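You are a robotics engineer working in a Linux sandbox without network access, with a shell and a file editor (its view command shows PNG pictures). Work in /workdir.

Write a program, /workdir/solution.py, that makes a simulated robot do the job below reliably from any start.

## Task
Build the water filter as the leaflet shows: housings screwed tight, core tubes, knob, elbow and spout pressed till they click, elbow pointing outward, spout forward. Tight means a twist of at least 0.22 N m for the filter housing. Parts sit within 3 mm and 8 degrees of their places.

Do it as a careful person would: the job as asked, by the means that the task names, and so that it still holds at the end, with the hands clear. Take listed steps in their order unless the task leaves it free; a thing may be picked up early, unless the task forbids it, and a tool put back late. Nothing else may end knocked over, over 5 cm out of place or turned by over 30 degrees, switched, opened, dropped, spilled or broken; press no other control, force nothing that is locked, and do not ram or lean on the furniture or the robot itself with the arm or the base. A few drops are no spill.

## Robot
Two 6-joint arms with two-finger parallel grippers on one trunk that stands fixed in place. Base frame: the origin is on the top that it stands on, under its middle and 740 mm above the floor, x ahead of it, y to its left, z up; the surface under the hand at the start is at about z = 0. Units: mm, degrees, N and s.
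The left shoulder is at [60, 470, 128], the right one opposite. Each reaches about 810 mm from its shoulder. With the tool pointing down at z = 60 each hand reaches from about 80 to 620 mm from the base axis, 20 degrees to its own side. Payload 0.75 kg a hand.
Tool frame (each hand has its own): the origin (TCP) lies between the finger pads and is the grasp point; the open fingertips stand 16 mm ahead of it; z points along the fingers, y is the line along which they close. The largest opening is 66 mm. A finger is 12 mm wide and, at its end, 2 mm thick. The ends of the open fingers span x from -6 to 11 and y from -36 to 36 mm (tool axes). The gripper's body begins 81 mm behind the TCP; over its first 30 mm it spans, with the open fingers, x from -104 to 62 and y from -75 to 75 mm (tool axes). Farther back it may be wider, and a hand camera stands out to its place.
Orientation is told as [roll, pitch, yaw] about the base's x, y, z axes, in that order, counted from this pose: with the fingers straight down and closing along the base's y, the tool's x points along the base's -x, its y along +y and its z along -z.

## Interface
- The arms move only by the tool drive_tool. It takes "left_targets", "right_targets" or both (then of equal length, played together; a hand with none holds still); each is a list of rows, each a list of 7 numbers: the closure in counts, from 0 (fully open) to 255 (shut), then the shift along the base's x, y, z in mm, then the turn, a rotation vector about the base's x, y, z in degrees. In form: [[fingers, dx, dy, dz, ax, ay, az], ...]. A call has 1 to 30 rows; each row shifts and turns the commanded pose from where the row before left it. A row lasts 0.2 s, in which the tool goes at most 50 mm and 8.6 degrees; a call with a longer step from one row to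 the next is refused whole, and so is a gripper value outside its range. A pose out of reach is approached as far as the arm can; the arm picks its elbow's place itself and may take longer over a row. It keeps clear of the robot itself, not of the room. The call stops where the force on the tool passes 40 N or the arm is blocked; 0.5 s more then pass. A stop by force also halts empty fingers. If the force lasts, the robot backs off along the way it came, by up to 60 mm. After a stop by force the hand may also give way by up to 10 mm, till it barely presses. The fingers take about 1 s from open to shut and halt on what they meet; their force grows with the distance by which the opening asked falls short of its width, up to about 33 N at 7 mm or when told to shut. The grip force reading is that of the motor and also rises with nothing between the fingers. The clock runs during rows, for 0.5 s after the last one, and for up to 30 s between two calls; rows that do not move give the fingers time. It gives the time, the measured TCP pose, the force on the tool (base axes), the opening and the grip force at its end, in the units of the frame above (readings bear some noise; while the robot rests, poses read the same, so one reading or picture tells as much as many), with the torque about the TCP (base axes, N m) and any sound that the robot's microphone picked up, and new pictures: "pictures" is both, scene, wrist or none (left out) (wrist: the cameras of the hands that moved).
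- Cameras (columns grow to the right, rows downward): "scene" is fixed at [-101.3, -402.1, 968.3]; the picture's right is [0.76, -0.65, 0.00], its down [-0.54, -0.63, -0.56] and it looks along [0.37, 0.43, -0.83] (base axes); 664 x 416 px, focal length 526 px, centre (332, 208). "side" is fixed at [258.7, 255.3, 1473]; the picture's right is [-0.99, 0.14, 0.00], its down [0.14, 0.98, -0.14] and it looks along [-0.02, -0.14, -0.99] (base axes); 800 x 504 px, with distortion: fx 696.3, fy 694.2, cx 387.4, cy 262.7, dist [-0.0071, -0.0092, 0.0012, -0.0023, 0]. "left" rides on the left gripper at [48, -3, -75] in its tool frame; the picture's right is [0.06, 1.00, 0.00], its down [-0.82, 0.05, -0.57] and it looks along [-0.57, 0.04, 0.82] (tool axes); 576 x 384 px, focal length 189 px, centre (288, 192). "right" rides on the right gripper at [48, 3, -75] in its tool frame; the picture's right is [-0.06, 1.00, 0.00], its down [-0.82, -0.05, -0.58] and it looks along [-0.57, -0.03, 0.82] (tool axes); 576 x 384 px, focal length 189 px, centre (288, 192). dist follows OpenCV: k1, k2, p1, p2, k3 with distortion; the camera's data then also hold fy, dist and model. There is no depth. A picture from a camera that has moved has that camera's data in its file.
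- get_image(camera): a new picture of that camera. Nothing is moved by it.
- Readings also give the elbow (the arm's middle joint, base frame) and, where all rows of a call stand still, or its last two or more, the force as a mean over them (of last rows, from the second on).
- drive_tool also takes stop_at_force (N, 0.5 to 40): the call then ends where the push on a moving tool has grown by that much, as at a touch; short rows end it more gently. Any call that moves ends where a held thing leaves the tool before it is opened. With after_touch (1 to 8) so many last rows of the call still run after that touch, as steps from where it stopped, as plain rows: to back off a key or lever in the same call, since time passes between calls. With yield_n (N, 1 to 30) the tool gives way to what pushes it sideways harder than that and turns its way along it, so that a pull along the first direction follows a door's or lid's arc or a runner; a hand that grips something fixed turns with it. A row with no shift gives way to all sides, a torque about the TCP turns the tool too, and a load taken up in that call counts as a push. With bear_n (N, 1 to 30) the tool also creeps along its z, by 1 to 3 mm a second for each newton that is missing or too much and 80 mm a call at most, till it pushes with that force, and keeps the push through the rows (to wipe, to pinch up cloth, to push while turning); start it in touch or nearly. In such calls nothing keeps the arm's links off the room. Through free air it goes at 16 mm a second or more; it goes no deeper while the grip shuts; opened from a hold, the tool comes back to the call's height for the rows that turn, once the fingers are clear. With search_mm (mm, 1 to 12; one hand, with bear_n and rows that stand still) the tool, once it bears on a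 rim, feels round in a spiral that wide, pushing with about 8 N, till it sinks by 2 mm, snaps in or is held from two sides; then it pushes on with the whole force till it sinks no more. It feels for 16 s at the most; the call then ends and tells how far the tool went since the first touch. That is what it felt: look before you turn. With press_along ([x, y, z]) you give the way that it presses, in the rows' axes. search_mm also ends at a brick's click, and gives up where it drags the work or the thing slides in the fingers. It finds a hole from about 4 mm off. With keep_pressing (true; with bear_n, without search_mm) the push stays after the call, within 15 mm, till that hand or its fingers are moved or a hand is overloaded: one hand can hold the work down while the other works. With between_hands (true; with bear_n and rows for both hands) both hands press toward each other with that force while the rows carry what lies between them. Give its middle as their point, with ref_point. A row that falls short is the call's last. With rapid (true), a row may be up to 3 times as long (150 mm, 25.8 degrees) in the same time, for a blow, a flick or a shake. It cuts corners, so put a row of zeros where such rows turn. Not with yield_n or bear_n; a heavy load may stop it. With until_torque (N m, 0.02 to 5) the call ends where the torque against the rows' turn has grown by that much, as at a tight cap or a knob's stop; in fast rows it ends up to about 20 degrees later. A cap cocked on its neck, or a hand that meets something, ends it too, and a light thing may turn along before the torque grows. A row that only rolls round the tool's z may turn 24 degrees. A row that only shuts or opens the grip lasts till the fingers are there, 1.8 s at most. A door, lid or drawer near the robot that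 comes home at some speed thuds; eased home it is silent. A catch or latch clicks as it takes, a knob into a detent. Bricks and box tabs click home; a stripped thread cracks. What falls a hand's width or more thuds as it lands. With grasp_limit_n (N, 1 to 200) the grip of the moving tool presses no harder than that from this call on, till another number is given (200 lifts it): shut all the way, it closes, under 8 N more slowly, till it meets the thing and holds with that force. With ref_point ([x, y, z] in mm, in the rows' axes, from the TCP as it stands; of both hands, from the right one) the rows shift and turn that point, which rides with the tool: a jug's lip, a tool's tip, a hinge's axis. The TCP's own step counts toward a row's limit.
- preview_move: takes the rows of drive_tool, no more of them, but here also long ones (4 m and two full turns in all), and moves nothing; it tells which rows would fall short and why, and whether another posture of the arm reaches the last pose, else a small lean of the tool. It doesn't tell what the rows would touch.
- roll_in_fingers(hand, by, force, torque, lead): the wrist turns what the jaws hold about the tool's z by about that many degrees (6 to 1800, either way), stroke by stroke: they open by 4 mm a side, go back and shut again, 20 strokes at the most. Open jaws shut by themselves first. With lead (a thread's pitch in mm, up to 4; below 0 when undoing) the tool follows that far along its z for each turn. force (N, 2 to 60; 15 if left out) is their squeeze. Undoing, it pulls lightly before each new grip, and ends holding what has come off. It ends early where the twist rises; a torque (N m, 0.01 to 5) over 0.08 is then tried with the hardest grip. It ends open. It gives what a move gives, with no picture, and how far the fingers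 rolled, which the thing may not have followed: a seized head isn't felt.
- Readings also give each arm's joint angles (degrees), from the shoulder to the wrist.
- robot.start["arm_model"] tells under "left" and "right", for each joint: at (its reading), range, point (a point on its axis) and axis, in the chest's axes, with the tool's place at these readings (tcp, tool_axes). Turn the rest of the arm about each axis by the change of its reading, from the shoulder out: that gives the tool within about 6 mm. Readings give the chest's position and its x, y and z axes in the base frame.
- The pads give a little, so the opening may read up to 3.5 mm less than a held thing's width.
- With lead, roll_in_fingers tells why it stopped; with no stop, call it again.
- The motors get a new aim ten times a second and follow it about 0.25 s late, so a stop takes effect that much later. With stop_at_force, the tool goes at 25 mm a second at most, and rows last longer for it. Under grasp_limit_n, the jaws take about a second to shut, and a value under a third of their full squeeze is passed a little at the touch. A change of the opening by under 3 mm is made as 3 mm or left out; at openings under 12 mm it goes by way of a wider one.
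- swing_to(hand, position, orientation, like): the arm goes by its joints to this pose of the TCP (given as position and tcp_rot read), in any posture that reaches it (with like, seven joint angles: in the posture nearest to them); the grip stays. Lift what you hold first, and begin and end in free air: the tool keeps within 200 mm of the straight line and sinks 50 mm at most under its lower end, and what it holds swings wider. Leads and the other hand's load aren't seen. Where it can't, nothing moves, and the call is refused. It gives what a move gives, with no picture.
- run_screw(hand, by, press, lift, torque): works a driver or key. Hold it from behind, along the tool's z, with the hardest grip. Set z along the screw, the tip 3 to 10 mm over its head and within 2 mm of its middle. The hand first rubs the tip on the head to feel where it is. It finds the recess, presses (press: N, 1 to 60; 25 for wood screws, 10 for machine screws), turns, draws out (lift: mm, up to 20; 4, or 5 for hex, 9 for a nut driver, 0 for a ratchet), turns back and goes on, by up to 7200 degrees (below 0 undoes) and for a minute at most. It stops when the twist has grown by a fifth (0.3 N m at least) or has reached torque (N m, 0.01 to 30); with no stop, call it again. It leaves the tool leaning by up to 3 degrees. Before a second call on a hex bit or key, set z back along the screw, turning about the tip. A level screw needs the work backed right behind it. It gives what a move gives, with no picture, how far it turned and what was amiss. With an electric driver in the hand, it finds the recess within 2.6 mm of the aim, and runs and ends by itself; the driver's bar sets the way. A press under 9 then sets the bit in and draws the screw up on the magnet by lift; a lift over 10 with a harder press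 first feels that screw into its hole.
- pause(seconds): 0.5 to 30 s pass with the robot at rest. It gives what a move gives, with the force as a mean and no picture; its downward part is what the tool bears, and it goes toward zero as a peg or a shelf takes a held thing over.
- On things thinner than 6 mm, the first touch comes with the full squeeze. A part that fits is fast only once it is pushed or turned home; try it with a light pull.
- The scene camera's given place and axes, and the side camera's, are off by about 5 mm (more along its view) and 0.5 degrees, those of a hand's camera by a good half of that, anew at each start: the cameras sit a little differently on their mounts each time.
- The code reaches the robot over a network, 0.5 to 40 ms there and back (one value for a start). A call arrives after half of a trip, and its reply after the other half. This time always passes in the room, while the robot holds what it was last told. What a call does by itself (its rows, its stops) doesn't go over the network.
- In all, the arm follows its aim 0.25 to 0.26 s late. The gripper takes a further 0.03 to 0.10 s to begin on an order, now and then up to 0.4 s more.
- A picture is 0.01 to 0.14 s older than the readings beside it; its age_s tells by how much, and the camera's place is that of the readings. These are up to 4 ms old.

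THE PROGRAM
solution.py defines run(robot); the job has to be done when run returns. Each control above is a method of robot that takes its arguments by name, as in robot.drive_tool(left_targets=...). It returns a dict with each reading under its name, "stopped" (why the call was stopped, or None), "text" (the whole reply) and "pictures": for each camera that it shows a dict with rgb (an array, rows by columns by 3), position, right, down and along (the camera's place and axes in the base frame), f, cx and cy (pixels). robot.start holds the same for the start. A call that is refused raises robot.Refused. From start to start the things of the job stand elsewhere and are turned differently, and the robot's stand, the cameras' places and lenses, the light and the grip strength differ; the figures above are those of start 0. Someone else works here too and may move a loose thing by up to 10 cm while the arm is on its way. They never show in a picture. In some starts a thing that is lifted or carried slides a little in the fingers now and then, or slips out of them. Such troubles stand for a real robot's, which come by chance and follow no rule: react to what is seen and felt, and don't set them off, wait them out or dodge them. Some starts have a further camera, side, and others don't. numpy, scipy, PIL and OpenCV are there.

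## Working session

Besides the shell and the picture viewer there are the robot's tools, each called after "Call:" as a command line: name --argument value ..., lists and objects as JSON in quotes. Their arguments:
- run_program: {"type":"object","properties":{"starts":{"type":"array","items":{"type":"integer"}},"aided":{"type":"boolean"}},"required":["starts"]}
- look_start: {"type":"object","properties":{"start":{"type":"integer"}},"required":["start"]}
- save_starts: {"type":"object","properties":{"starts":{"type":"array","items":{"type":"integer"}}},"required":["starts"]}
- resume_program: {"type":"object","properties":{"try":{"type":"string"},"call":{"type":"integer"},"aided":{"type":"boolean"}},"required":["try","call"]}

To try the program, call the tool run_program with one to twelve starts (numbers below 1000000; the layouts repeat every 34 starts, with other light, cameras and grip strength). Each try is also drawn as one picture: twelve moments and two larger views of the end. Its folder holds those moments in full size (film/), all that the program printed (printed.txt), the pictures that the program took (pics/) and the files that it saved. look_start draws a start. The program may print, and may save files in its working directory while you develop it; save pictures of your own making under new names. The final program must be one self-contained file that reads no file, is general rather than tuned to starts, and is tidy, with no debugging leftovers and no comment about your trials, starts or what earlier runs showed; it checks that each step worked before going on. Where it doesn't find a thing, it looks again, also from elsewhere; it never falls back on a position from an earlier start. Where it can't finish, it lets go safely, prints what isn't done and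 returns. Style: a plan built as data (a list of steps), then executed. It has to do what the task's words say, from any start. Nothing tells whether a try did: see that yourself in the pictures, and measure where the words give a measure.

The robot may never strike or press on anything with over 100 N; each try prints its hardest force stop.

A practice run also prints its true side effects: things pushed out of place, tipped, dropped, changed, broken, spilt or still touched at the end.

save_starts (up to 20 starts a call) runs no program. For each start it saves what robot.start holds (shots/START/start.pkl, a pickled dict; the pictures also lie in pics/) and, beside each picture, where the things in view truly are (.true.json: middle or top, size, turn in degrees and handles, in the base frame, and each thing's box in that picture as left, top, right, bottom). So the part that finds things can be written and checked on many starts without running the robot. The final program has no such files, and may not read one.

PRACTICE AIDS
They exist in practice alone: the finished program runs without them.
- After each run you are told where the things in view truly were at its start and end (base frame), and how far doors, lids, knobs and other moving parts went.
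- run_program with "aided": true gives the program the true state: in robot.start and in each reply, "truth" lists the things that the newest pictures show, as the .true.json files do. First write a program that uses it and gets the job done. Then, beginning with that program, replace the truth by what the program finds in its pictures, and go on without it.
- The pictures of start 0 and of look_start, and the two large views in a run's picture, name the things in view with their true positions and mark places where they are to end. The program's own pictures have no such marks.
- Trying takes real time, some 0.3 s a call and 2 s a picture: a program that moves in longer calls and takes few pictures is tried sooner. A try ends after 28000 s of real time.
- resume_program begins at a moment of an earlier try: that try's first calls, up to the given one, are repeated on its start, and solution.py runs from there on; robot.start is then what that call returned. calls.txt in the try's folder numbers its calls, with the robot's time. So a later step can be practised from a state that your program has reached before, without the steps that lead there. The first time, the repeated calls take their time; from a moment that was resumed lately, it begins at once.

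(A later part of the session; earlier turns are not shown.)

```bash
cd /workdir && wc -l src/*.py && cat src/parts.py src/job.py
```

```text
   254 src/arm.py
    49 src/dev.py
    39 src/dev0.py
    51 src/dv.py
   187 src/find.py
     9 src/head.py
   604 src/job.py
   135 src/kin.py
   143 src/parts.py
   295 src/place.py
   240 src/plan.py
   167 src/shapes.py
    93 src/sight.py
    34 src/steps.py
   185 src/view.py
  2485 total


# ---------------------------------------------------------------- the filter's parts

WHITE, GREY, BLACK, CHROME = (1.44, 1.4, 1.36), (0.84, 0.84, 0.87), (0.3, 0.3, 0.32), (0.7, 0.7, 0.72)
BLUE, GREEN, RED, YELLOW = (0.32, 0.55, 1.05), (0.45, 0.9, 0.57), (1.15, 0.39, 0.36), (1.3, 1.02, 0.34)
ORANGE, WOOD, GLASS = (1.28, 0.58, 0.32), (1.05, 0.8, 0.55), (0.7, 0.81, 0.88)

BASE_TOP, BOSS_TOP, PORT_TOP, PIN_TOP, TUBE_TOP = 29.0, 44.9, 58.0, 39.5, 137.0
BOSSES = {"sediment": (-85.0, 18.3), "carbon": (0.0, 18.3), "mineral": (85.0, 18.3)}
INLET, OUTLET, PIN = (-142.8, 18.3), (142.8, 18.3), (-142.6, -37.7)
RACK_TOP, RACK_PEG = 8.0, (45.0, 105.0)
RACK_RINGS = [(-42.4, y, 16.0) for y in (-95.0, 0.0, 95.0)]
RACK_TUBES = [(45.0, y, RACK_TOP) for y in (-110.0, -55.0, 0.0)]


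def is_shiny(solid):
    return np.array_equal(solid.colour, CHROME)


def base_solids():
    solids = [Box((-163.6, -61.4, 3), (163.6, 61.4, BASE_TOP), WHITE)]
    for x, y in BOSSES.values():
        solids += [Tube(23.25, BASE_TOP, BOSS_TOP, WHITE, 19.45, at(x, y), inside=(0.5,) * 3, side=(1.8, 1.75, 1.7)),
                   Tube(11.1, BASE_TOP, BOSS_TOP, GREY, 5.3, at(x, y), side=(0.45,) * 3),
                   Tube(19.45, BASE_TOP, BASE_TOP + 0.2, BLACK, 0, at(x, y), edges=False)]
    for x, y in (INLET, OUTLET):
        solids += [Tube(13.3, BASE_TOP, PORT_TOP, GREY, 8.4, at(x, y)),
                   Tube(8.4, BASE_TOP, BASE_TOP + 0.2, BLACK, 0, at(x, y), edges=False)]
    for x, colour in ((0.0, BLACK), (85.0, GREEN)):
        solids.append(Box((x - 31.8, -49.6, BASE_TOP), (x + 31.8, -27.8, BASE_TOP + 0.1), colour))
    return solids + [Tube(3, BASE_TOP, PIN_TOP, GREY, 0, at(*PIN), edges=False)]


def rack_solids():
    solids = [Box((-80.3, -139.8, 0), (80.3, 139.8, RACK_TOP), WOOD),
              Tube(12.7, RACK_TOP, 17, WOOD, 0, at(*RACK_PEG))]
    for x, y, z in RACK_RINGS:
        solids += [Box((x - 33, y + d - 3, RACK_TOP), (x + 33, y + d + 3, z), WOOD) for d in (-12, 12)]
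    return solids + [Tube(11.8, RACK_TOP, 26, WOOD, 6.4, at(x, y)) for x, y, _ in RACK_TUBES]


def leaflet_solids():
    return [Box((0, -215, -4), (305, 215, 0), WHITE, pose(turn(EY, -58), (0, 0, 5))),
            Box((10, -215, 0), (170, 215, 4), WHITE, edges=False)]


def leaflet_back():
    return Box((0, -215, -150), (305, 215, 0), WHITE, leaflet_solids()[0].frame)


def cartridge_solids(colour):
    return [Tube(18.3, 0, 70, colour, 5.8)] + [Tube(18.5, z, z + 3.5, GREY, 18.3) for z in (2.5, 64)]


def spout_solids():
    bends = [(0, 0, 18), (0, 0, 98), (4.5, 0, 109), (14, 0, 116), (36.5, 0, 117), (48.5, 0, 107), (50, 0, 96)]
    return [Tube(16.9, 0, 18, CHROME)] + [rod(a, b, 4.7, CHROME) for a, b in zip(bends, bends[1:])]


def lying(length, radius):
    return pose(turn(EY, 90), (-length / 2, 0, radius))


def upturned(length):
    return pose(turn(EX, 180), (0, 0, length))


def spout_lying(side):
    return pose(turn(EY, 97) @ turn(EZ, 90 * side), (-55, 0, 18.5))


@dataclass
class Grip:
    """A pinch across a part's axis. Tilts are those of the fingers from that axis; depth is how far the tips overlap."""
    height: float
    width: float
    depth: float
    tilts: tuple
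    cost: float = 0.0
    aside: float = 0.0
    lying: bool = False


@dataclass
class Kind:
    """A sort of part: its shape about its own z, how it may rest on a top, how it is held, and where fingertips press it.
    A tall one's turn does not show from close by."""
    name: str
    solids: list
    rests: list
    grips: list
    thumb: Grip = None
    round: bool = True
    stands: bool = True
    tall: bool = False
    grasps: object = field(default=None, repr=False)


UPRIGHT, THUMB_GAP = np.eye(4), 4.0
STEEP, ACROSS = (0, 10, -10, 20, -20, 30, -30, 40, -40, 50, -50), (30, -30, 45, -45, 60, -60, 75, -75, 90, -90)


def across(height, width, depth, cost, tilts=ACROSS):
    return Grip(height, width, depth, tilts, cost, lying=True)


def thumb(height, opening, tilts=STEEP[:7]):
    return Grip(height + THUMB_GAP, opening, 0, tilts)


KINDS = {kind.name: kind for kind in [
    Kind("ring", [Tube(29, 0, 5, ORANGE, 23.8)], [UPRIGHT],
         [Grip(3.7, 6, 2, STEEP[:7], aside=aside) for aside in (26.4, -26.4)], thumb(5, 52, STEEP[:5])),
    Kind("tube", [Tube(4.9, 0, 108, GREY)], [lying(108, 5)],
         [Grip(66, 10, 16, (0, 10, 20, 30)), across(70, 10, 3, 3)], thumb(108, 0), stands=False),
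    *[Kind(name + " cartridge", cartridge_solids(colour), [UPRIGHT, lying(70, 18.5)],
           [Grip(55, 37, 14, STEEP), across(45, 37, 10, 3)], thumb(70, 24))
      for name, colour in (("white", WHITE), ("black", BLACK), ("green", GREEN))],
    Kind("disc", [Tube(21, 0, 3.6, BLUE, 5.4), Tube(11, 3.6, 16, BLUE, 5.4)], [UPRIGHT],
         [Grip(11, 22, 5, STEEP), Grip(12, 22, 4, STEEP, 0.5)], thumb(3.6, 30)),
    Kind("housing", [Tube(28.5, 0, 15, WHITE, 24), Tube(26, 15, 106.5, GLASS), Tube(28.2, 106.5, 114.5, WHITE)],
         [lying(114.5, 28.5), UPRIGHT],
         [Grip(110, 57, 14, (0, 10, -10, 20, 30)), Grip(110, 57, 14, (-20, -30), 1.5),
          across(72, 56, 12, 1), across(92, 56, 12, 1), across(52, 56, 12, 3, ACROSS[4:]), across(32, 56, 12, 5, ACROSS[4:])]),
    *[Kind(name, [Tube(7.85, 0, 16, colour, creases=False)], [UPRIGHT, lying(16, 8)],
           [Grip(12.5, 16, 4, STEEP), across(12.5, 16, 3, 3)], thumb(16, 0, STEEP[:3]))
      for name, colour in (("strainer", YELLOW), ("valve", RED))],
    Kind("knob", [Tube(13.1, 0, 15.4, BLACK)], [UPRIGHT],
         [Grip(9.5, 26, 6, STEEP), Grip(11, 26, 4.5, STEEP, 0.5)], thumb(15.4, 0)),
    Kind("elbow", [Tube(17.7, 0, 12.1, WHITE), Tube(11, 12.1, 25.2, WHITE), rod((0, 0, 19.6), (33.8, 0, 19.6), 3.8, WHITE)],
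         [UPRIGHT], [Grip(8, 35, 5, STEEP), Grip(9, 35, 3.5, STEEP, 0.5)], thumb(25.2, 0), round=False),
    Kind("spout", spout_solids(), [spout_lying(1), spout_lying(-1), UPRIGHT],
         [Grip(11, 34, 6, (30, 40, 50)), Grip(33, 9.5, 8, (30, 40, 50), 2.5), Grip(85, 9.5, 16, STEEP[:9], 6),
          *[across(height, 9.5, 8, 2, (45, 60, 75, 90)) for height in (40, 55, 70)],
          *[across(height, 9.5, 8, 5, (-75, -90)) for height in (45, 65)]], thumb(18, 22, (30, 40, 50)), round=False, tall=True),
]}


class Part(Body):
    def __init__(self, kind, T=None):
        super().__init__(kind.name, kind.solids, T)
        self.kind, self.seat = kind, None


# ---------------------------------------------------------------- handling the parts

TAKE_RISE, SLACK = 45.0, 2.0
FINGERTIPS = np.array([PAD_X, 0, FINGERTIP])


@dataclass
class Step:
    """One part to fit. Heights are those of its lower end: where it meets its place, how far it goes freely
    while it is held, where it ends, and what it has to pass over on the way."""
    what: str
    kind: str
    place: tuple
    rim: float
    free: float
    seat: float
    fasten: str = "lay"
    pointing: float = 0.0
    over: float = 0.0

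    @property
    def top(self):
        """The height above which the part is carried to its place."""
        return max(self.rim, self.over)

    @property
    def inside(self):
        """Below this height the part has surely gone in; after a very short way that can't be felt."""
        way = self.rim - self.free
        return self.rim - min(way / 2, 3) if way > 3.2 else np.inf

    def pose(self, height):
        return at(*self.place, height) @ spun(self.pointing)


class Handler(Workplace):
    """Takes parts up, follows them in the fingers and puts them down."""

    def __init__(self, robot):
        super().__init__(robot)
        self.last_seen = []
        for kind in KINDS.values():
            kind.grasps = Grasps(kind, kind.grips)

    def loose(self, name):
        return [part for part in self.parts if part.name == name and part.seat is None]

    def lose(self, part, point):
        """Note that a part has to be looked for, beginning near a point."""
        self.parts.remove(part)
        self.last_seen.append((part.kind, np.array(point)))

    def look_for(self, kind):
        """Find the parts that went astray, and a loose part of a kind if none is known. Returns whether one is at hand."""
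        while self.last_seen:
            self.search_near(*self.last_seen.pop())
        if not self.loose(kind.name) and not self.search_table(kind):
            raise Failure(f"no {kind.name} is to be seen")
        for part in self.loose(kind.name):
            if kind.tall and part.T[2, 2] > 0.9:
                T = self.see_turn(part)
                if T is None:
                    self.lose(part, part.T[:3, 3])
                else:
                    part.T = T
        return bool(self.loose(kind.name))

    def free_spots(self, part, radius, count):
        """Some places with room to put a part down, by turns near where it is and where both arms reach."""
        points = np.array([(x, y, 8.0) for x in range(135, 481, 15) for y in range(-345, 481, 15)])
        room = np.min([body.gap(points, radius + 60) for body in self.standing([part])], axis=0) - radius
        anchors, spots = [(2 * apply(part.T, part.centre) + self.base.T[:3, 3]) / 3, (250, 0, 0)], []
        while len(spots) < count and room.max() > 14:
            worth = np.where(room > 14, np.minimum(room, 50) - 0.2 * np.linalg.norm(points - anchors[len(spots) % 2], axis=1), -np.inf)
            spots.append(at(*points[worth.argmax(), :2]))
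            room[np.linalg.norm(points - points[worth.argmax()], axis=1) < 50] = 0
        return spots

    def costs_at(self, part, T):
        """For each arm, the cost of each grasp of a part that rests at a pose."""
        return np.array([grasp_costs(arm, part.kind, T, approach_opening, TAKE_RISE, self.standing([part])) for arm in self.arms])

    def standing_stopovers(self, part):
        """Poses in which a part could be stood on the table, each with the costs of its grasps there."""
        for spot in self.free_spots(part, part.solids[0].radius, 14) if part.kind.stands else ():
            costs = self.costs_at(part, at(0, 0, 1) @ spot)
            for turns in range(1 if part.kind.round else len(TURNS)):
                yield spot @ TURNS[turns], np.roll(costs, -turns, 2)

    def lying_stopovers(self, part):
        """The same for a part that is laid down as it lay, but elsewhere and turned."""
        middle = apply(part.T, part.centre)
        rest = at(-middle[0], -middle[1], -self.level(middle)) @ part.T
        for spot in self.free_spots(part, 0.85 * part.reach, 4) if part.T[2, 2] < 0.9 else ():
            for turning in TURNS[::2]:
                yield spot @ turning @ rest, self.costs_at(part, spot @ turning @ rest)

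    def permitted(self, arm, tool):
        """Whether the robot lets a hand come to a pose, with some room to spare; near the shoulder it is asked."""
        if shoulder_room(arm, tool) > 25:
            return True
        self.park([other for other in self.arms if other is not arm])
        nearer = at(*4 * unit(arm.kin.shoulder[:2] - tool[:2, 3])) @ tool
        return arm.reaches(route(arm, at(0, 0, TAKE_RISE) @ nearer, self.obstacles(arm)) + [arm.kin.inverse(nearer)])

    def choose(self, step):
        """The easiest way to get a part of the step's kind to its place, or at least a stage nearer to it."""
        kind, parts = KINDS[step.kind], self.loose(step.kind)
        target, rise = self.base.T @ step.pose(step.free + 1.5), step.top - step.free + 12
        leave = np.array([grasp_costs(arm, kind, target, release_opening, rise, self.standing()) for arm in self.arms])
        leave += np.array([[10.0 * grip.lying] for grip, _ in kind.grasps.classes])
        ways = [Ways(self.arms, part, self.costs_at(part, part.T), leave) for part in parts]
        for enough, stopovers in ((5, self.standing_stopovers), (13, self.lying_stopovers)):
            if min(way.best().cost for way in ways) > enough:
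                for way in ways:
                    way.widen(stopovers(way.part))
        while True:
            way = min(ways, key=lambda option: option.best().cost)
            best = way.best()
            if not np.isfinite(best.cost):
                self.parts = [part for part in self.parts if part not in parts]
                raise Failure(f"there is no way to bring the {step.kind} to its place")
            if self.permitted(best.arm, best.part.T @ kind.grasps.tools[best.grasp]):
                break
            way.bar(best)
        trace("choose", step.what, best.arm.hand, best.cost, kind.grasps.classes[best.grasp[0]][0].height, kind.grasps.classes[best.grasp[0]][1], int(best.grasp[1]), best.part.T[:3, 3], None if best.stopover is None else best.stopover[:3, 2:].T.ravel())  # dbg
        return best

    def confirm(self, view, part, reach):
        """A loose part's pose as a close view shows it, or None if it is not there."""
        keep("confirm", self, view.arm, part=self.parts.index(part), reach=reach)  # dbg
        kind, others, upright = part.kind, self.things([part]), part.T[2, 2] > 0.99
        leans = all(angle(part.T[2, :3], rest[2, :3]) > 4 for rest in kind.rests) and (abs(part.T[2, 2]) > 0.07 or not kind.round)
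        turns = not upright or not kind.round and not kind.tall
        if any(np.linalg.norm(part.T[:3, 3] - T[:3, 3]) < 6 for T in self.racked(kind)) and kind.name != "ring":
            reach = min(reach, 6)
        shifts = np.linspace(-reach, reach, 2 * int(reach / 1.3) + 1)
        swept = sweep([view], part, others, spread(part.T, shifts, shifts, (-8, -4, 0, 4, 8) if turns else (0,)))
        prior = (3, 3, 1.5, 2, 2, 6) if leans else (3, 3, 1.0, 0.3, 0.3, 6 if turns else 0.02)

        def tested(guess, doubt=0.0):
            score, T = examine([view], part.moved(guess), others, prior, (4, 2.5, 1.5, 1.5))
            return score - doubt, T

        tried = [tested(part.T), tested(swept)]
        if upright and turns and reach > 3:
            tried += [tested(swept @ spun(yaw), 0.04) for yaw in range(20, 360, 20)]
        score, T = max(tried, key=lambda option: option[0])
        if 0.15 < score < 0.5:
            tried += [tested(at(*unit(view.eye - apply(T, part.centre)) * way) @ T, 0.1) for way in (-5, 5)]
            score, T = max(tried, key=lambda option: option[0])
        trace("confirm", part.name, score, difference(T, part.T, part.centre), np.sort([s for s, _ in tried])[::-1][:3], "leans" * bool(leans))  # dbg
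        if score < 0.32:
            return None
        part.T = nudged(part.T, difference(T, part.T, part.centre) * (1, 1, 0, leans, leans, 1), part.centre)
        return T

    def holds(self, arm):
        return -4 < arm.width - arm.grip.width < 2

    def take(self, transfer):
        """Pick a part up; false if a close look shows that it has to be taken in another way."""
< truncated lines 325-497 >
...ried
        facing = heading(held[:3, 0]) if arm.part.kind.round else heading(seen[:3, 0]) + step.pointing
        place = at(*apply(seen, (*step.place, step.rim)) - step.rim * EZ) @ spun(facing)
        return place @ at(*-INWARD * unit(arm.pinch * (1, 1, 0)) * bool(arm.grip.aside)) @ inv(arm.carried)

    def fitting_turn(self, arm, step):
        return self.best_turn(arm, self.base.T @ step.pose(step.free + 3), step.top - step.free + 10)

    def enter(self, arm, step, level):
        """Lower the held part onto or into its place, feeling for it if need be."""
        tip, floor = arm.carried[:3, 3], max(step.rim - 6, step.free - 0.8)
        for height in sorted({step.top, step.rim}, reverse=True):
            arm.follow(arm.line(at(0, 0, height + 3.5) @ level, 10), free=height == step.top)
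            arm.settle(at(0, 0, height + 3) @ level, tip, across=0.7 if height == step.rim else 1.2, tries=4)
        arm.heard = ""
        height = floor + arm.sink(at(0, 0, floor) @ level, tip)
        for reach in (2.5, 4.5) if np.isfinite(step.inside) else (2.0,):
            if height > min(step.inside, max(step.free + 1, step.rim - 3)):
                arm.rub(tip, reach)
                trace("rubbed", reach, difference(arm.T, level, tip))  # dbg
                height = floor + arm.sink(at(0, 0, floor) @ level, tip)
        trace("enter", step.kind, difference(arm.T, level, tip))  # dbg
        if height > step.inside and step.fasten != "screw":
            raise Failure(f"the {step.kind} did not go into its place")
        if step.free < floor - 1:
            arm.follow(arm.line(at(0, 0, step.free) @ level, 8), free=False)
            arm.sink(at(0, 0, step.free - 0.8) @ level, tip)

    def press(self, arm, step, level, point, least, most):
        """Press a part down, harder whenever it does not move, until it clicks or should be home."""
        force, height = least, difference(arm.T, level, point)[2]
        while force <= most and "snap" not in arm.heard and height > step.seat - (3.5 if step.fasten == "click" else 0):
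            arm.push(at(0, 0, max(height - 1, step.seat - 1)) @ level, -force * EZ, point)
            before, height = height, difference(arm.T, level, point)[2]
            trace("pressed", force, difference(arm.T, level, point), arm.reply[arm.hand + "_contact_force"], arm.heard)  # dbg
            force += 4 * (before - height < 1.2)
        if "snap" in arm.heard:
            self.fast.add(step.what)

    def press_held(self, arm, step, level):
        """Press the held part home, as long as it stays upright over its place."""
        for least, most in ((6, 14), (18, 26)):
            self.press(arm, step, level, arm.carried[:3, 3], least, most)
            if step.what in self.fast:
                return
            arm.play([], picture=True, still=1)
            level = self.look_and_align(arm, step)
            off = difference(arm.T, level, arm.carried[:3, 3])
            trace("unclicked", off)  # dbg
            if np.hypot(*off[:2]) > 2.5 or np.hypot(*off[3:5]) > 7:
                raise Failure(f"the {step.kind} does not go on straight")
        if off[2] > min(step.free, step.rim - 2) + 1:
            raise Failure(f"the {step.kind} does not go on")

    def install(self, arm, step):
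        """Put the held part in its place and let go of it. Returns a view of it there."""
        turning = self.fitting_turn(arm, step)
        if turning is None:
            raise Failure(f"the {step.kind} sits badly in the fingers")
        arm.shunned.append(self.base.T @ step.pose(step.free) @ turning @ inv(arm.carried))
        self.go(arm, self.base.T @ step.pose(step.top + 12) @ turning @ inv(arm.carried), picture=True)
        level = self.look_and_align(arm, step)
        self.check_reach(arm, at(0, 0, step.free + 1.5) @ level)
        self.enter(arm, step, level)
        if step.fasten == "click":
            self.press_held(arm, step, level)
        self.count_in(step, arm.part)
        self.let_go(arm)
        return self.view(arm.hand, arm.reply)

    def count_in(self, step, part):
        self.fitted[step.what], part.seat = part, step.pose(step.seat)
        part.T = self.base.T @ part.seat

    def see_fitted(self, step, view):
        """How far a part is from its seat (a nudge in the base's axes), or None if the view does not show it there."""
        part = self.fitted[step.what]
        keep("fitted", self, view.arm, part=self.parts.index(part), step=step.what)  # dbg
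        base, others = self.see_base(view), self.things([part])

        def tested(guess, tilt, doubt=0.0):
            hue = 0.55 if step.kind == "ring" else 0.25
            score, T = examine([view], part.moved(base @ guess), others, (1.5, 1.5, 3, tilt, tilt, 5), (5, 3, 2, 1.5), hue)
            return score - doubt, T

        tried = [tested(step.pose(height), 2) for height in np.arange(step.seat, min(step.rim + 1, step.seat + 30), 5)]
        if step.kind == "ring":
            tried += [tested(nudged(step.pose(step.rim - 6.5), np.r_[3 * way, 16 * np.cross(EZ, way)]), 5, 0.06) for way in TURNS[::3, :3, 0]]
        score, T = max(tried, key=lambda option: option[0])
        trace("FITTED", step.what, score, difference(inv(base) @ T, part.seat), np.array([s for s, _ in tried]))  # dbg
        if score > 0.4:
            return difference(inv(base) @ T, part.seat)
        sunk = step.seat + 2 * part.reach < step.rim
        return np.zeros(6) if sunk and hue_miss([view], part.moved(base @ part.seat), others) < 0.45 else None

    def inspect(self, step, view=None):
        """The same, with further looks where a first view is lacking or does not tell."""
        off = self.see_fitted(step, view) if view else None
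        point = apply(self.base.T, (*step.place, 0))[:2]
        for look in CHECK_LOOKS:
            if off is None:
                for view in self.look_at(self.nearest_arm(point), point, *look):
                    off = self.see_fitted(step, view)
        return off

    def tamp(self, step, height):
        """Press a part that stands in its place at some height home with the fingertips. Returns a view of it."""
        part = self.fitted[step.what]
        thumb, thumbs = part.kind.thumb, Grasps(part.kind, [part.kind.thumb])
        tools, start = thumbs.tools.reshape(-1, 4, 4), self.base.T @ step.pose(height)
        costs = np.array([thumbs.cost.ravel() + pose_costs(arm, start @ tools, thumb.width, 20, self.standing([part])) for arm in self.arms])
        if not np.isfinite(costs.min()):
            raise Failure(f"no hand can press the {step.kind}")
        arm, tool = self.arms[costs.min(1).argmin()], at(0, 0, -THUMB_GAP) @ tools[costs.min(0).argmin()]
        arm.shunned.append(start @ tool)
        part.T = start
        arm.open_to(thumb.width)
        self.go(arm, at(0, 0, 20) @ start @ tool, picture=True)
        seen = self.see_base(self.view(arm.hand, arm.reply))
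        level = at(*apply(seen, (*step.place, height)) - height * EZ) @ spun(heading(start[:3, 0])) @ tool
        arm.follow(arm.line(at(0, 0, height + 5) @ level, 10))
        arm.settle(at(0, 0, height + 4) @ level, FINGERTIPS, across=0.8, tries=3)
        arm.heard = ""
        arm.sink(at(0, 0, step.seat - 1) @ level, FINGERTIPS)
        self.press(arm, step, level, FINGERTIPS, 6, 30 if step.fasten == "click" else 10)
        trace("tamped", step.what, difference(arm.T, level, FINGERTIPS))  # dbg
        arm.relax()
        arm.follow(arm.line(at(0, 0, max(height, step.rim) + 30) @ level, 10), picture=True, free=False)
        return self.view(arm.hand, arm.reply)

    def screw(self, step):
        """Turn a housing down its thread, stroke by stroke, until it is tight. Returns a view of it."""
        part, options = self.fitted[step.what], []
        tools = self.base.T @ step.pose(SCREW_GRIP) @ TURNS @ pose(TOOL_DOWN)
        for arm in self.arms:
            costs, rolls = pose_costs(arm, tools, FULL_OPENING, 30, self.standing([part])), arm.kin.inverse(tools)[:, 5]
            options.append((np.minimum(costs, 50)[np.abs(rolls) < STROKE / 2].mean(), np.abs(rolls + STROKE / 2).argmin(), arm))
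        _, first, arm = min(options, key=lambda option: option[0])
        trace("screw", arm.hand, [round(o[0], 2) for o in options], arm.kin.inverse(tools[first]))  # dbg
        arm.open_to(FULL_OPENING)
        self.go(arm, at(0, 0, 36) @ tools[first], picture=True)
        seen = self.see_base(self.view(arm.hand, arm.reply))
        goal, turned = pose(tools[first][:3, :3], apply(seen, (*step.place, SCREW_GRIP))), 0.0
        arm.follow(arm.line(goal, 10))
        while step.what not in self.fast:
            if turned > MOST_TURN:
                raise Failure("the housing does not get tight")
            arm.follow(between(arm, arm.q, arm.kin.inverse(goal)))
            arm.settle(goal, across=0.9, tries=3)
            arm.fingers(0)
            if abs(arm.width - 2 * part.solids[-1].radius + 2) > 3:
                raise Failure("the fingers missed the housing")
            arm.push(arm.T, -5 * EZ, rows=2)
            if turned > LATE_TURN and arm.twist() < 0.15:
                arm.rub(np.array([0, 0, SCREW_GRIP - step.rim]), 4.0)
            turned = self.stroke(arm, step, turned)
            arm.relax()
            arm.fingers(FULL_OPENING)
        arm.follow(arm.line(at(0, 0, 45) @ arm.T, 12), picture=True)
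        return self.view(arm.hand, arm.reply)

    def stroke(self, arm, step, before):
        """Turn the gripped housing on: freely at first, then in ever smaller steps. Returns its whole turn so far."""
        start, turned = arm.q[5], before
        if turned < RUN_DOWN - 20:
            arm.roll(min(STROKE, RUN_DOWN - turned), 8, until_torque=0.3)
        while True:
            turned, twist = before + arm.q[5] - start, arm.twist()
            trace("roll", turned, twist, arm.width, arm.reply[arm.hand + "_contact_force"])  # dbg
            if twist > (TIGHT if turned > NEARLY_DOWN else MOST_TWIST):
                self.fast.add(step.what)
            if step.what in self.fast or turned > before + STROKE - 6:
                return turned
            if arm.roll(10 if twist < 0.18 else 3.5, 3):
                raise Interrupted(arm.reply["stopped"])

    def secure(self, step, view):
        """See that a part is in its place, and screw or press it home where that is still to do."""
        for attempt in range(5):
            off = self.inspect(step, view)
            laid = step.fasten == "lay" and off is not None
            if step.what in self.fast or laid and off[2] < 2.8 and (attempt or np.hypot(*off[:2]) < 2.6):
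                return
            if off is None and (attempt > 1 or step.kind != "ring"):
                self.trace_missing(step)
                if step.what in self.fast:
                    return
            height = step.free if off is None else step.seat + max(off[2], 0)
            if laid and attempt > 1 and height > step.rim - 10:
                part = self.fitted.pop(step.what)
                part.T, part.seat = at(0, 0, 3) @ self.base.T @ nudged(part.seat, off), None
                break
            view = self.screw(step) if step.fasten == "screw" else self.tamp(step, height)
        raise Failure(f"the {step.kind} does not go home")

    def check_turn(self, step):
        """Tell if the spout, once it is fast, does not point the right way."""
        part = self.fitted[step.what]
        if part.kind.tall:
            T = self.see_turn(part)
            print("spout turn", None if T is None else round(wrap(heading(T[:3, 0]) - heading(part.T[:3, 0])), 1))  # dbg
            if T is None or angle(T[:3, 0], part.T[:3, 0]) > MOST_ASKEW:
                print(f"The {step.what} is on, but it is not seen to point the right way.")

    def trace_missing(self, step):
        """Look for a part that does not show in its place, and fail if it turns up elsewhere."""
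        part = self.fitted.pop(step.what)
        self.parts.remove(part)
        found = self.search_near(part.kind, part.T[:3, 3]) or self.search_table(part.kind)
        if found and np.linalg.norm((apply(found.T, found.centre) - apply(part.T, part.centre))[:2]) > 6:
            raise Failure(f"the {step.kind} is not in its place")
        self.parts = [other for other in self.parts if other is not found] + [part]
        self.count_in(step, part)
        if step.fasten == "lay":
            self.fast.add(step.what)
            print(f"The {step.what} does not show clearly in its place, but it is nowhere else.")

    def raise_clear(self, arm, step):
        """After a trouble, note what a hand has lost and raise it clear."""
        tip = apply(arm.T, arm.carried[:3, 3] if arm.part else FINGERTIPS)
        away = np.linalg.norm(tip[:2] - apply(self.base.T, (*step.place, 0))[:2])
        if arm.part and not self.holds(arm):
            part, arm.part = arm.part, None
            if away < 8:
                self.count_in(step, part)
            else:
                self.lose(part, tip)
        arm.relax()
        if not arm.part and arm.closure == 255:
            arm.fingers(arm.width + 10)
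        rise = max(step.top + 12 - tip[2], 10 if arm.part else 30) if away < 40 else 30
        if arm.T[2, 3] < 280:
            arm.follow(arm.line(at(0, 0, rise) @ arm.T, 10), free=False)

    def perform(self, step):
        """Do one step, with fresh tries after a trouble."""
        for attempt in range(TRIES):
            try:
                for arm in self.busy():
                    arm.resync()
                view, holder = None, next((arm for arm in self.arms if arm.part), None)
                if holder and (attempt % 3 == 0 or self.fitting_turn(holder, step) is None):
                    self.put_aside(holder)
                    holder = None
                if step.what not in self.fitted:
                    view = self.install(holder or self.fetch(step), step)
                self.secure(step, view)
                self.check_turn(step)
                for arm in self.arms:
                    arm.shunned = []
                return
            except (Failure, Interrupted, self.robot.Refused) as trouble:
                reason = str(trouble)
                trace("TROUBLE", step.what, trouble); print("TROUBLE", _T["n"], step.what, str(trouble)[:70])  # dbg
                for arm in self.busy():
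                    with suppress(Interrupted, self.robot.Refused):
                        self.raise_clear(arm, step)
        raise Failure(reason)

    def leave(self):
        """Put down what is held and draw the hands back."""
        for arm in self.busy():
            for _ in range(3):
                with suppress(Failure, Interrupted, self.robot.Refused):
                    if arm.part and self.holds(arm):
                        self.put_aside(arm)
                    arm.part = None
                    self.park([arm])
```

```bash
cd /workdir && sed -n 178,360p src/job.py
```

```text
            return False
        change = difference(part.T @ tool, planned)
        if np.linalg.norm(change[:3]) > 6 or np.linalg.norm(change[3:]) > 10:
            arm.shunned.pop()
            return False
        above = backed_off(seen @ tool, part.moved(seen), 5)
        arm.follow(arm.line(above) + arm.line(seen @ tool, 10, above), picture=True)
        closer = self.confirm(self.view(arm.hand, arm.reply), part, 3)
        seen = seen if closer is None else closer
        if arm.settle(seen @ tool, across=1.3, height=1.2, lean=1.5, tries=5) > 5:
            raise Failure(f"something keeps the fingers from the {part.name}")
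        arm.fingers(0)
        trace("gripped", arm.width, arm.reply[arm.hand + "_gripper_force"], difference(seen @ tool, arm.T))  # dbg
        arm.part, arm.grip, arm.carried = part, grip, inv(arm.T) @ seen
        arm.pinch = apply(tool, FINGERTIPS - grip.depth * EZ)
        if not self.holds(arm):
            self.let_go(arm)
            raise Failure(f"the fingers missed the {part.name}")
        axis = arm.carried[:3, 2]
        arm.carried = nudged(arm.carried, np.r_[0, -apply(arm.carried, arm.pinch)[1], 0, np.degrees(np.cross(axis, axis * (1, 0, 1)))], arm.pinch)
        arm.follow(arm.line(at(0, 0, 35) @ arm.T, 10), picture=True, free=False)
        arm.shunned.pop()
        self.see_held(arm, self.view(arm.hand, arm.reply))
        return True

    def see_held(self, arm, view):
        """Measure how a part sits in the fingers, where it may have slid or swung."""
        keep("held", self, arm)  # dbg
        part, pivot, others = arm.part, arm.pinch, self.things()
        if not self.holds(arm):
            raise Failure(f"the {part.name} has slipped from the fingers")
        spin = 0.02 if part.kind.tall or part.kind.round and not arm.grip.aside else 4.0

        def fitted(carried, prior):
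            axes = np.c_[np.cross(EY, carried[:3, 2]), EY, carried[:3, 2]]
            T, agreed, count = fit([view], part.moved(arm.T @ carried), others, prior, widths=(5, 3, 2, 1.5, 1.5),
                                   place=lambda x: arm.T @ nudged(carried, np.r_[x[:3], axes @ x[3:]], pivot))
            return agreed / (count + 20), inv(arm.T) @ T

        firm = fitted(arm.carried, np.array([1.5, 0.7, 0.8, 2.0 if arm.grip.aside else 0.4, 0.6, spin]))
        way_out = FINGERTIP + 1 - apply(arm.carried, pivot)[2]
        slides = [arm.T @ nudged(arm.carried, np.array([x, 0, z, 0, swing, 0]), pivot)
                  for x in np.arange(-7.5, 8, 1.5) for z in np.arange(-9, np.clip(way_out, 1, 10), 1.5) for swing in range(-24, 25, 3)]
        guess = inv(arm.T) @ sweep([view], part.moved(arm.T @ firm[1]), others, np.array(slides))
        slid = fitted(guess, np.array([2.5, 0.7, 2.5, 3.0 if arm.grip.aside else 0.7, 4.0, spin]))
        trace("held", part.name, arm.width, "SLID" * bool(slid[0] > firm[0] + 0.11 + 0.003 * angle(slid[1][:3, 2], firm[1][:3, 2])), firm[0], difference(firm[1], arm.carried, pivot), slid[0], difference(slid[1], arm.carried, pivot))  # dbg
        arm.carried = slid[1] if slid[0] > firm[0] + 0.11 + 0.003 * angle(slid[1][:3, 2], firm[1][:3, 2]) else firm[1]

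    def best_turn(self, arm, target, rise):
        """The turn about its own axis with which a held part is most easily left at a pose, or None if it can't be."""
        turns = TURNS if arm.part.kind.round else TURNS[:1]
        costs = pose_costs(arm, target @ turns @ inv(arm.carried), release_opening(arm.grip), rise, self.standing(), SLACK)
        return turns[costs.argmin()] if np.isfinite(costs.min()) else None

    def check_reach(self, arm, tool):
        """Make sure that a hand can still get to a pose, now that it is known how its part sits."""
        if np.isinf(pose_costs(arm, tool[None], arm.width, 0, self.standing(), 2 * SLACK)[0]):
            raise Failure(f"the {arm.part.name} sits badly in the fingers")

    def finger_room(self, arm, rest):
        """How far above a resting pose the held part has to stay, to keep the fingertips off the table."""
        tips = hand_spheres(arm.width)[:12]
        return max(0.0, 1.5 - np.min(apply(rest @ inv(arm.carried), tips[:, :3])[:, 2] - tips[:, 3]))

    def put_down(self, arm, rest):
        """Put the held part on the table, in a pose in which it rests."""
        part, turning = arm.part, self.best_turn(arm, at(0, 0, 3 + self.finger_room(arm, rest)) @ rest, TAKE_RISE)
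        if turning is None:
            raise Failure(f"the {part.name} sits badly in the fingers")
        rest = rest @ turning
        arm.shunned.append(rest @ inv(arm.carried))
        self.go(arm, at(0, 0, 20 + self.finger_room(arm, rest)) @ rest @ inv(arm.carried), picture=True)
        self.see_held(arm, self.view(arm.hand, arm.reply))
        level = at(0, 0, self.finger_room(arm, rest)) @ rest @ inv(arm.carried)
        self.check_reach(arm, level)
        arm.follow(arm.line(at(0, 0, 2) @ level, 6), free=False)
        arm.sink(at(0, 0, -5) @ level, apply(arm.carried, (0, 0, 0) if rest[2, 2] > 0.9 else part.centre))
        trace("stood", difference(arm.T @ arm.carried, rest))  # dbg
        arm.shunned.pop()
        self.let_go(arm)
        part.T = at(*difference(part.T, rest)[:2]) @ rest
        if self.confirm(self.view(arm.hand, arm.reply), part, 8) is None:
            self.lose(part, part.T[:3, 3])

    def put_aside(self, arm):
        """Put the held part on whatever free spot suits the hand best."""
        part, options = arm.part, []
        part.T = arm.T @ arm.carried
        askew = at(*-apply(part.T, part.centre)[:2], -lowest(part, part.T)) @ part.T
        for rest in part.kind.rests + [askew]:
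            upright = rest[2, 2] > 0.9
            rolls = TURNS if part.kind.round and not upright else TURNS[:1]
            for spot in self.free_spots(part, part.solids[0].radius if upright else 0.85 * part.reach, 6):
                for roll in rolls:
                    tools = at(0, 0, 3 + self.finger_room(arm, rest @ roll)) @ spot @ TURNS @ rest @ roll @ inv(arm.carried)
                    costs = pose_costs(arm, tools, release_opening(arm.grip), TAKE_RISE, self.standing())
                    options.append((costs.min() + 5 * (not upright) + 30 * (rest is askew), spot @ TURNS[costs.argmin()] @ rest @ roll))
        if not options:
            raise Failure(f"there is no room to put the {part.name} down")
        self.put_down(arm, min(options, key=lambda option: option[0])[1])

    def let_go(self, arm):
        """Open the fingers and draw them off, with a picture of what they leave."""
        arm.relax()
        q, T, part, arm.part = arm.q, arm.T, arm.part, None
        part.T = T @ arm.carried
        arm.fingers(release_opening(arm.grip))
        trace("opened", difference(arm.T, T)[:3])  # dbg
        arm.follow(arm.line(backed_off(T, part, 22), 12, T), picture=True, start=q)

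    def fetch(self, step):
        """Get a part into a hand that can bring it to its place."""
        for _ in range(8):
            transfer = self.look_for(KINDS[step.kind]) and self.choose(step)
            if transfer and self.take(transfer):
                if transfer.stopover is None:
                    return transfer.arm
                self.put_down(transfer.arm, transfer.stopover)
        raise Failure(f"the {step.kind} could not be taken")


# ---------------------------------------------------------------- fitting the parts

TRIES, MOST_ASKEW, INWARD = 7, 8.0, 0.4
SCREW_GRIP, STROKE, RUN_DOWN, NEARLY_DOWN, LATE_TURN, MOST_TURN = 148.0, 240.0, 1020.0, 1060.0, 1400.0, 2900.0
TIGHT, MOST_TWIST = 0.45, 0.8
CHECK_LOOKS = [(0, -25, 200, -12), (60, 20, 200, -5), (-60, 20, 200, -5)]


class Job(Handler):
    """Fits the parts to the base, and checks each."""

    def __init__(self, robot):
        super().__init__(robot)
        self.fitted, self.fast = {}, set()

    def see_base(self, view):
        """The base's pose as an arm's camera shows it from where that arm is."""
        arm = view.arm
        held = [arm.part.moved(arm.T @ arm.carried)] if arm.part else []
        others, guess = self.things([self.base]) + held, self.base
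        for wide in (False, True):
            if wide:
                shifts = np.arange(-20, 21, 2.0)
                guess = guess.moved(sweep([view], guess, others, spread(guess.T, shifts, shifts, np.arange(-8, 8.1, 1.0))))
            T, agreed, count = fit([view], guess, others, (4, 4, 2, 0.5, 0.5, 1.5), widths=(7, 4, 2.5, 1.5, 1.5))
            trace("base", int(agreed), count, difference(T, self.base.T))  # dbg
            if count < 30:
                return self.base.T
            if agreed > 0.55 * count:
                self.move(self.base, at(*T[:2, 3]) @ spun(heading(T[:3, 0])))
                return T
        self.find_again(arm, self.base)
        raise Failure("the base was not where it had been")

    def look_and_align(self, arm, step):
        """From the hand's last picture: the tool pose that has the held part upright over its place, at height 0."""
        view = self.view(arm.hand, arm.reply)
        self.see_held(arm, view)
        seen, held = self.see_base(view), arm.T @ arm.carried
        facing = heading(held[:3, 0]) if arm.part.kind.round else heading(seen[:3, 0]) + step.pointing
        place = at(*apply(seen, (*step.place, step.rim)) - step.rim * EZ) @ spun(facing)
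        return place @ at(*-INWARD * unit(arm.pinch * (1, 1, 0)) * bool(arm.grip.aside)) @ inv(arm.carried)

    def fitting_turn(self, arm, step):
        return self.best_turn(arm, self.base.T @ step.pose(step.free + 3), step.top - step.free + 10)

    def enter(self, arm, step, level):
        """Lower the held part onto or into its place, feeling for it if need be."""
        tip, floor = arm.carried[:3, 3], max(step.rim - 6, step.free - 0.8)
        for height in sorted({step.top, step.rim}, reverse=True):
            arm.follow(arm.line(at(0, 0, height + 3.5) @ level, 10), free=height == step.top)
            arm.settle(at(0, 0, height + 3) @ level, tip, across=0.7 if height == step.rim else 1.2, tries=4)
        arm.heard = ""
        height = floor + arm.sink(at(0, 0, floor) @ level, tip)
        for reach in (2.5, 4.5) if np.isfinite(step.inside) else (2.0,):
            if height > min(step.inside, max(step.free + 1, step.rim - 3)):
                arm.rub(tip, reach)
                trace("rubbed", reach, difference(arm.T, level, tip))  # dbg
                height = floor + arm.sink(at(0, 0, floor) @ level, tip)
        trace("enter", step.kind, difference(arm.T, level, tip))  # dbg
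        if height > step.inside and step.fasten != "screw":
            raise Failure(f"the {step.kind} did not go into its place")
```

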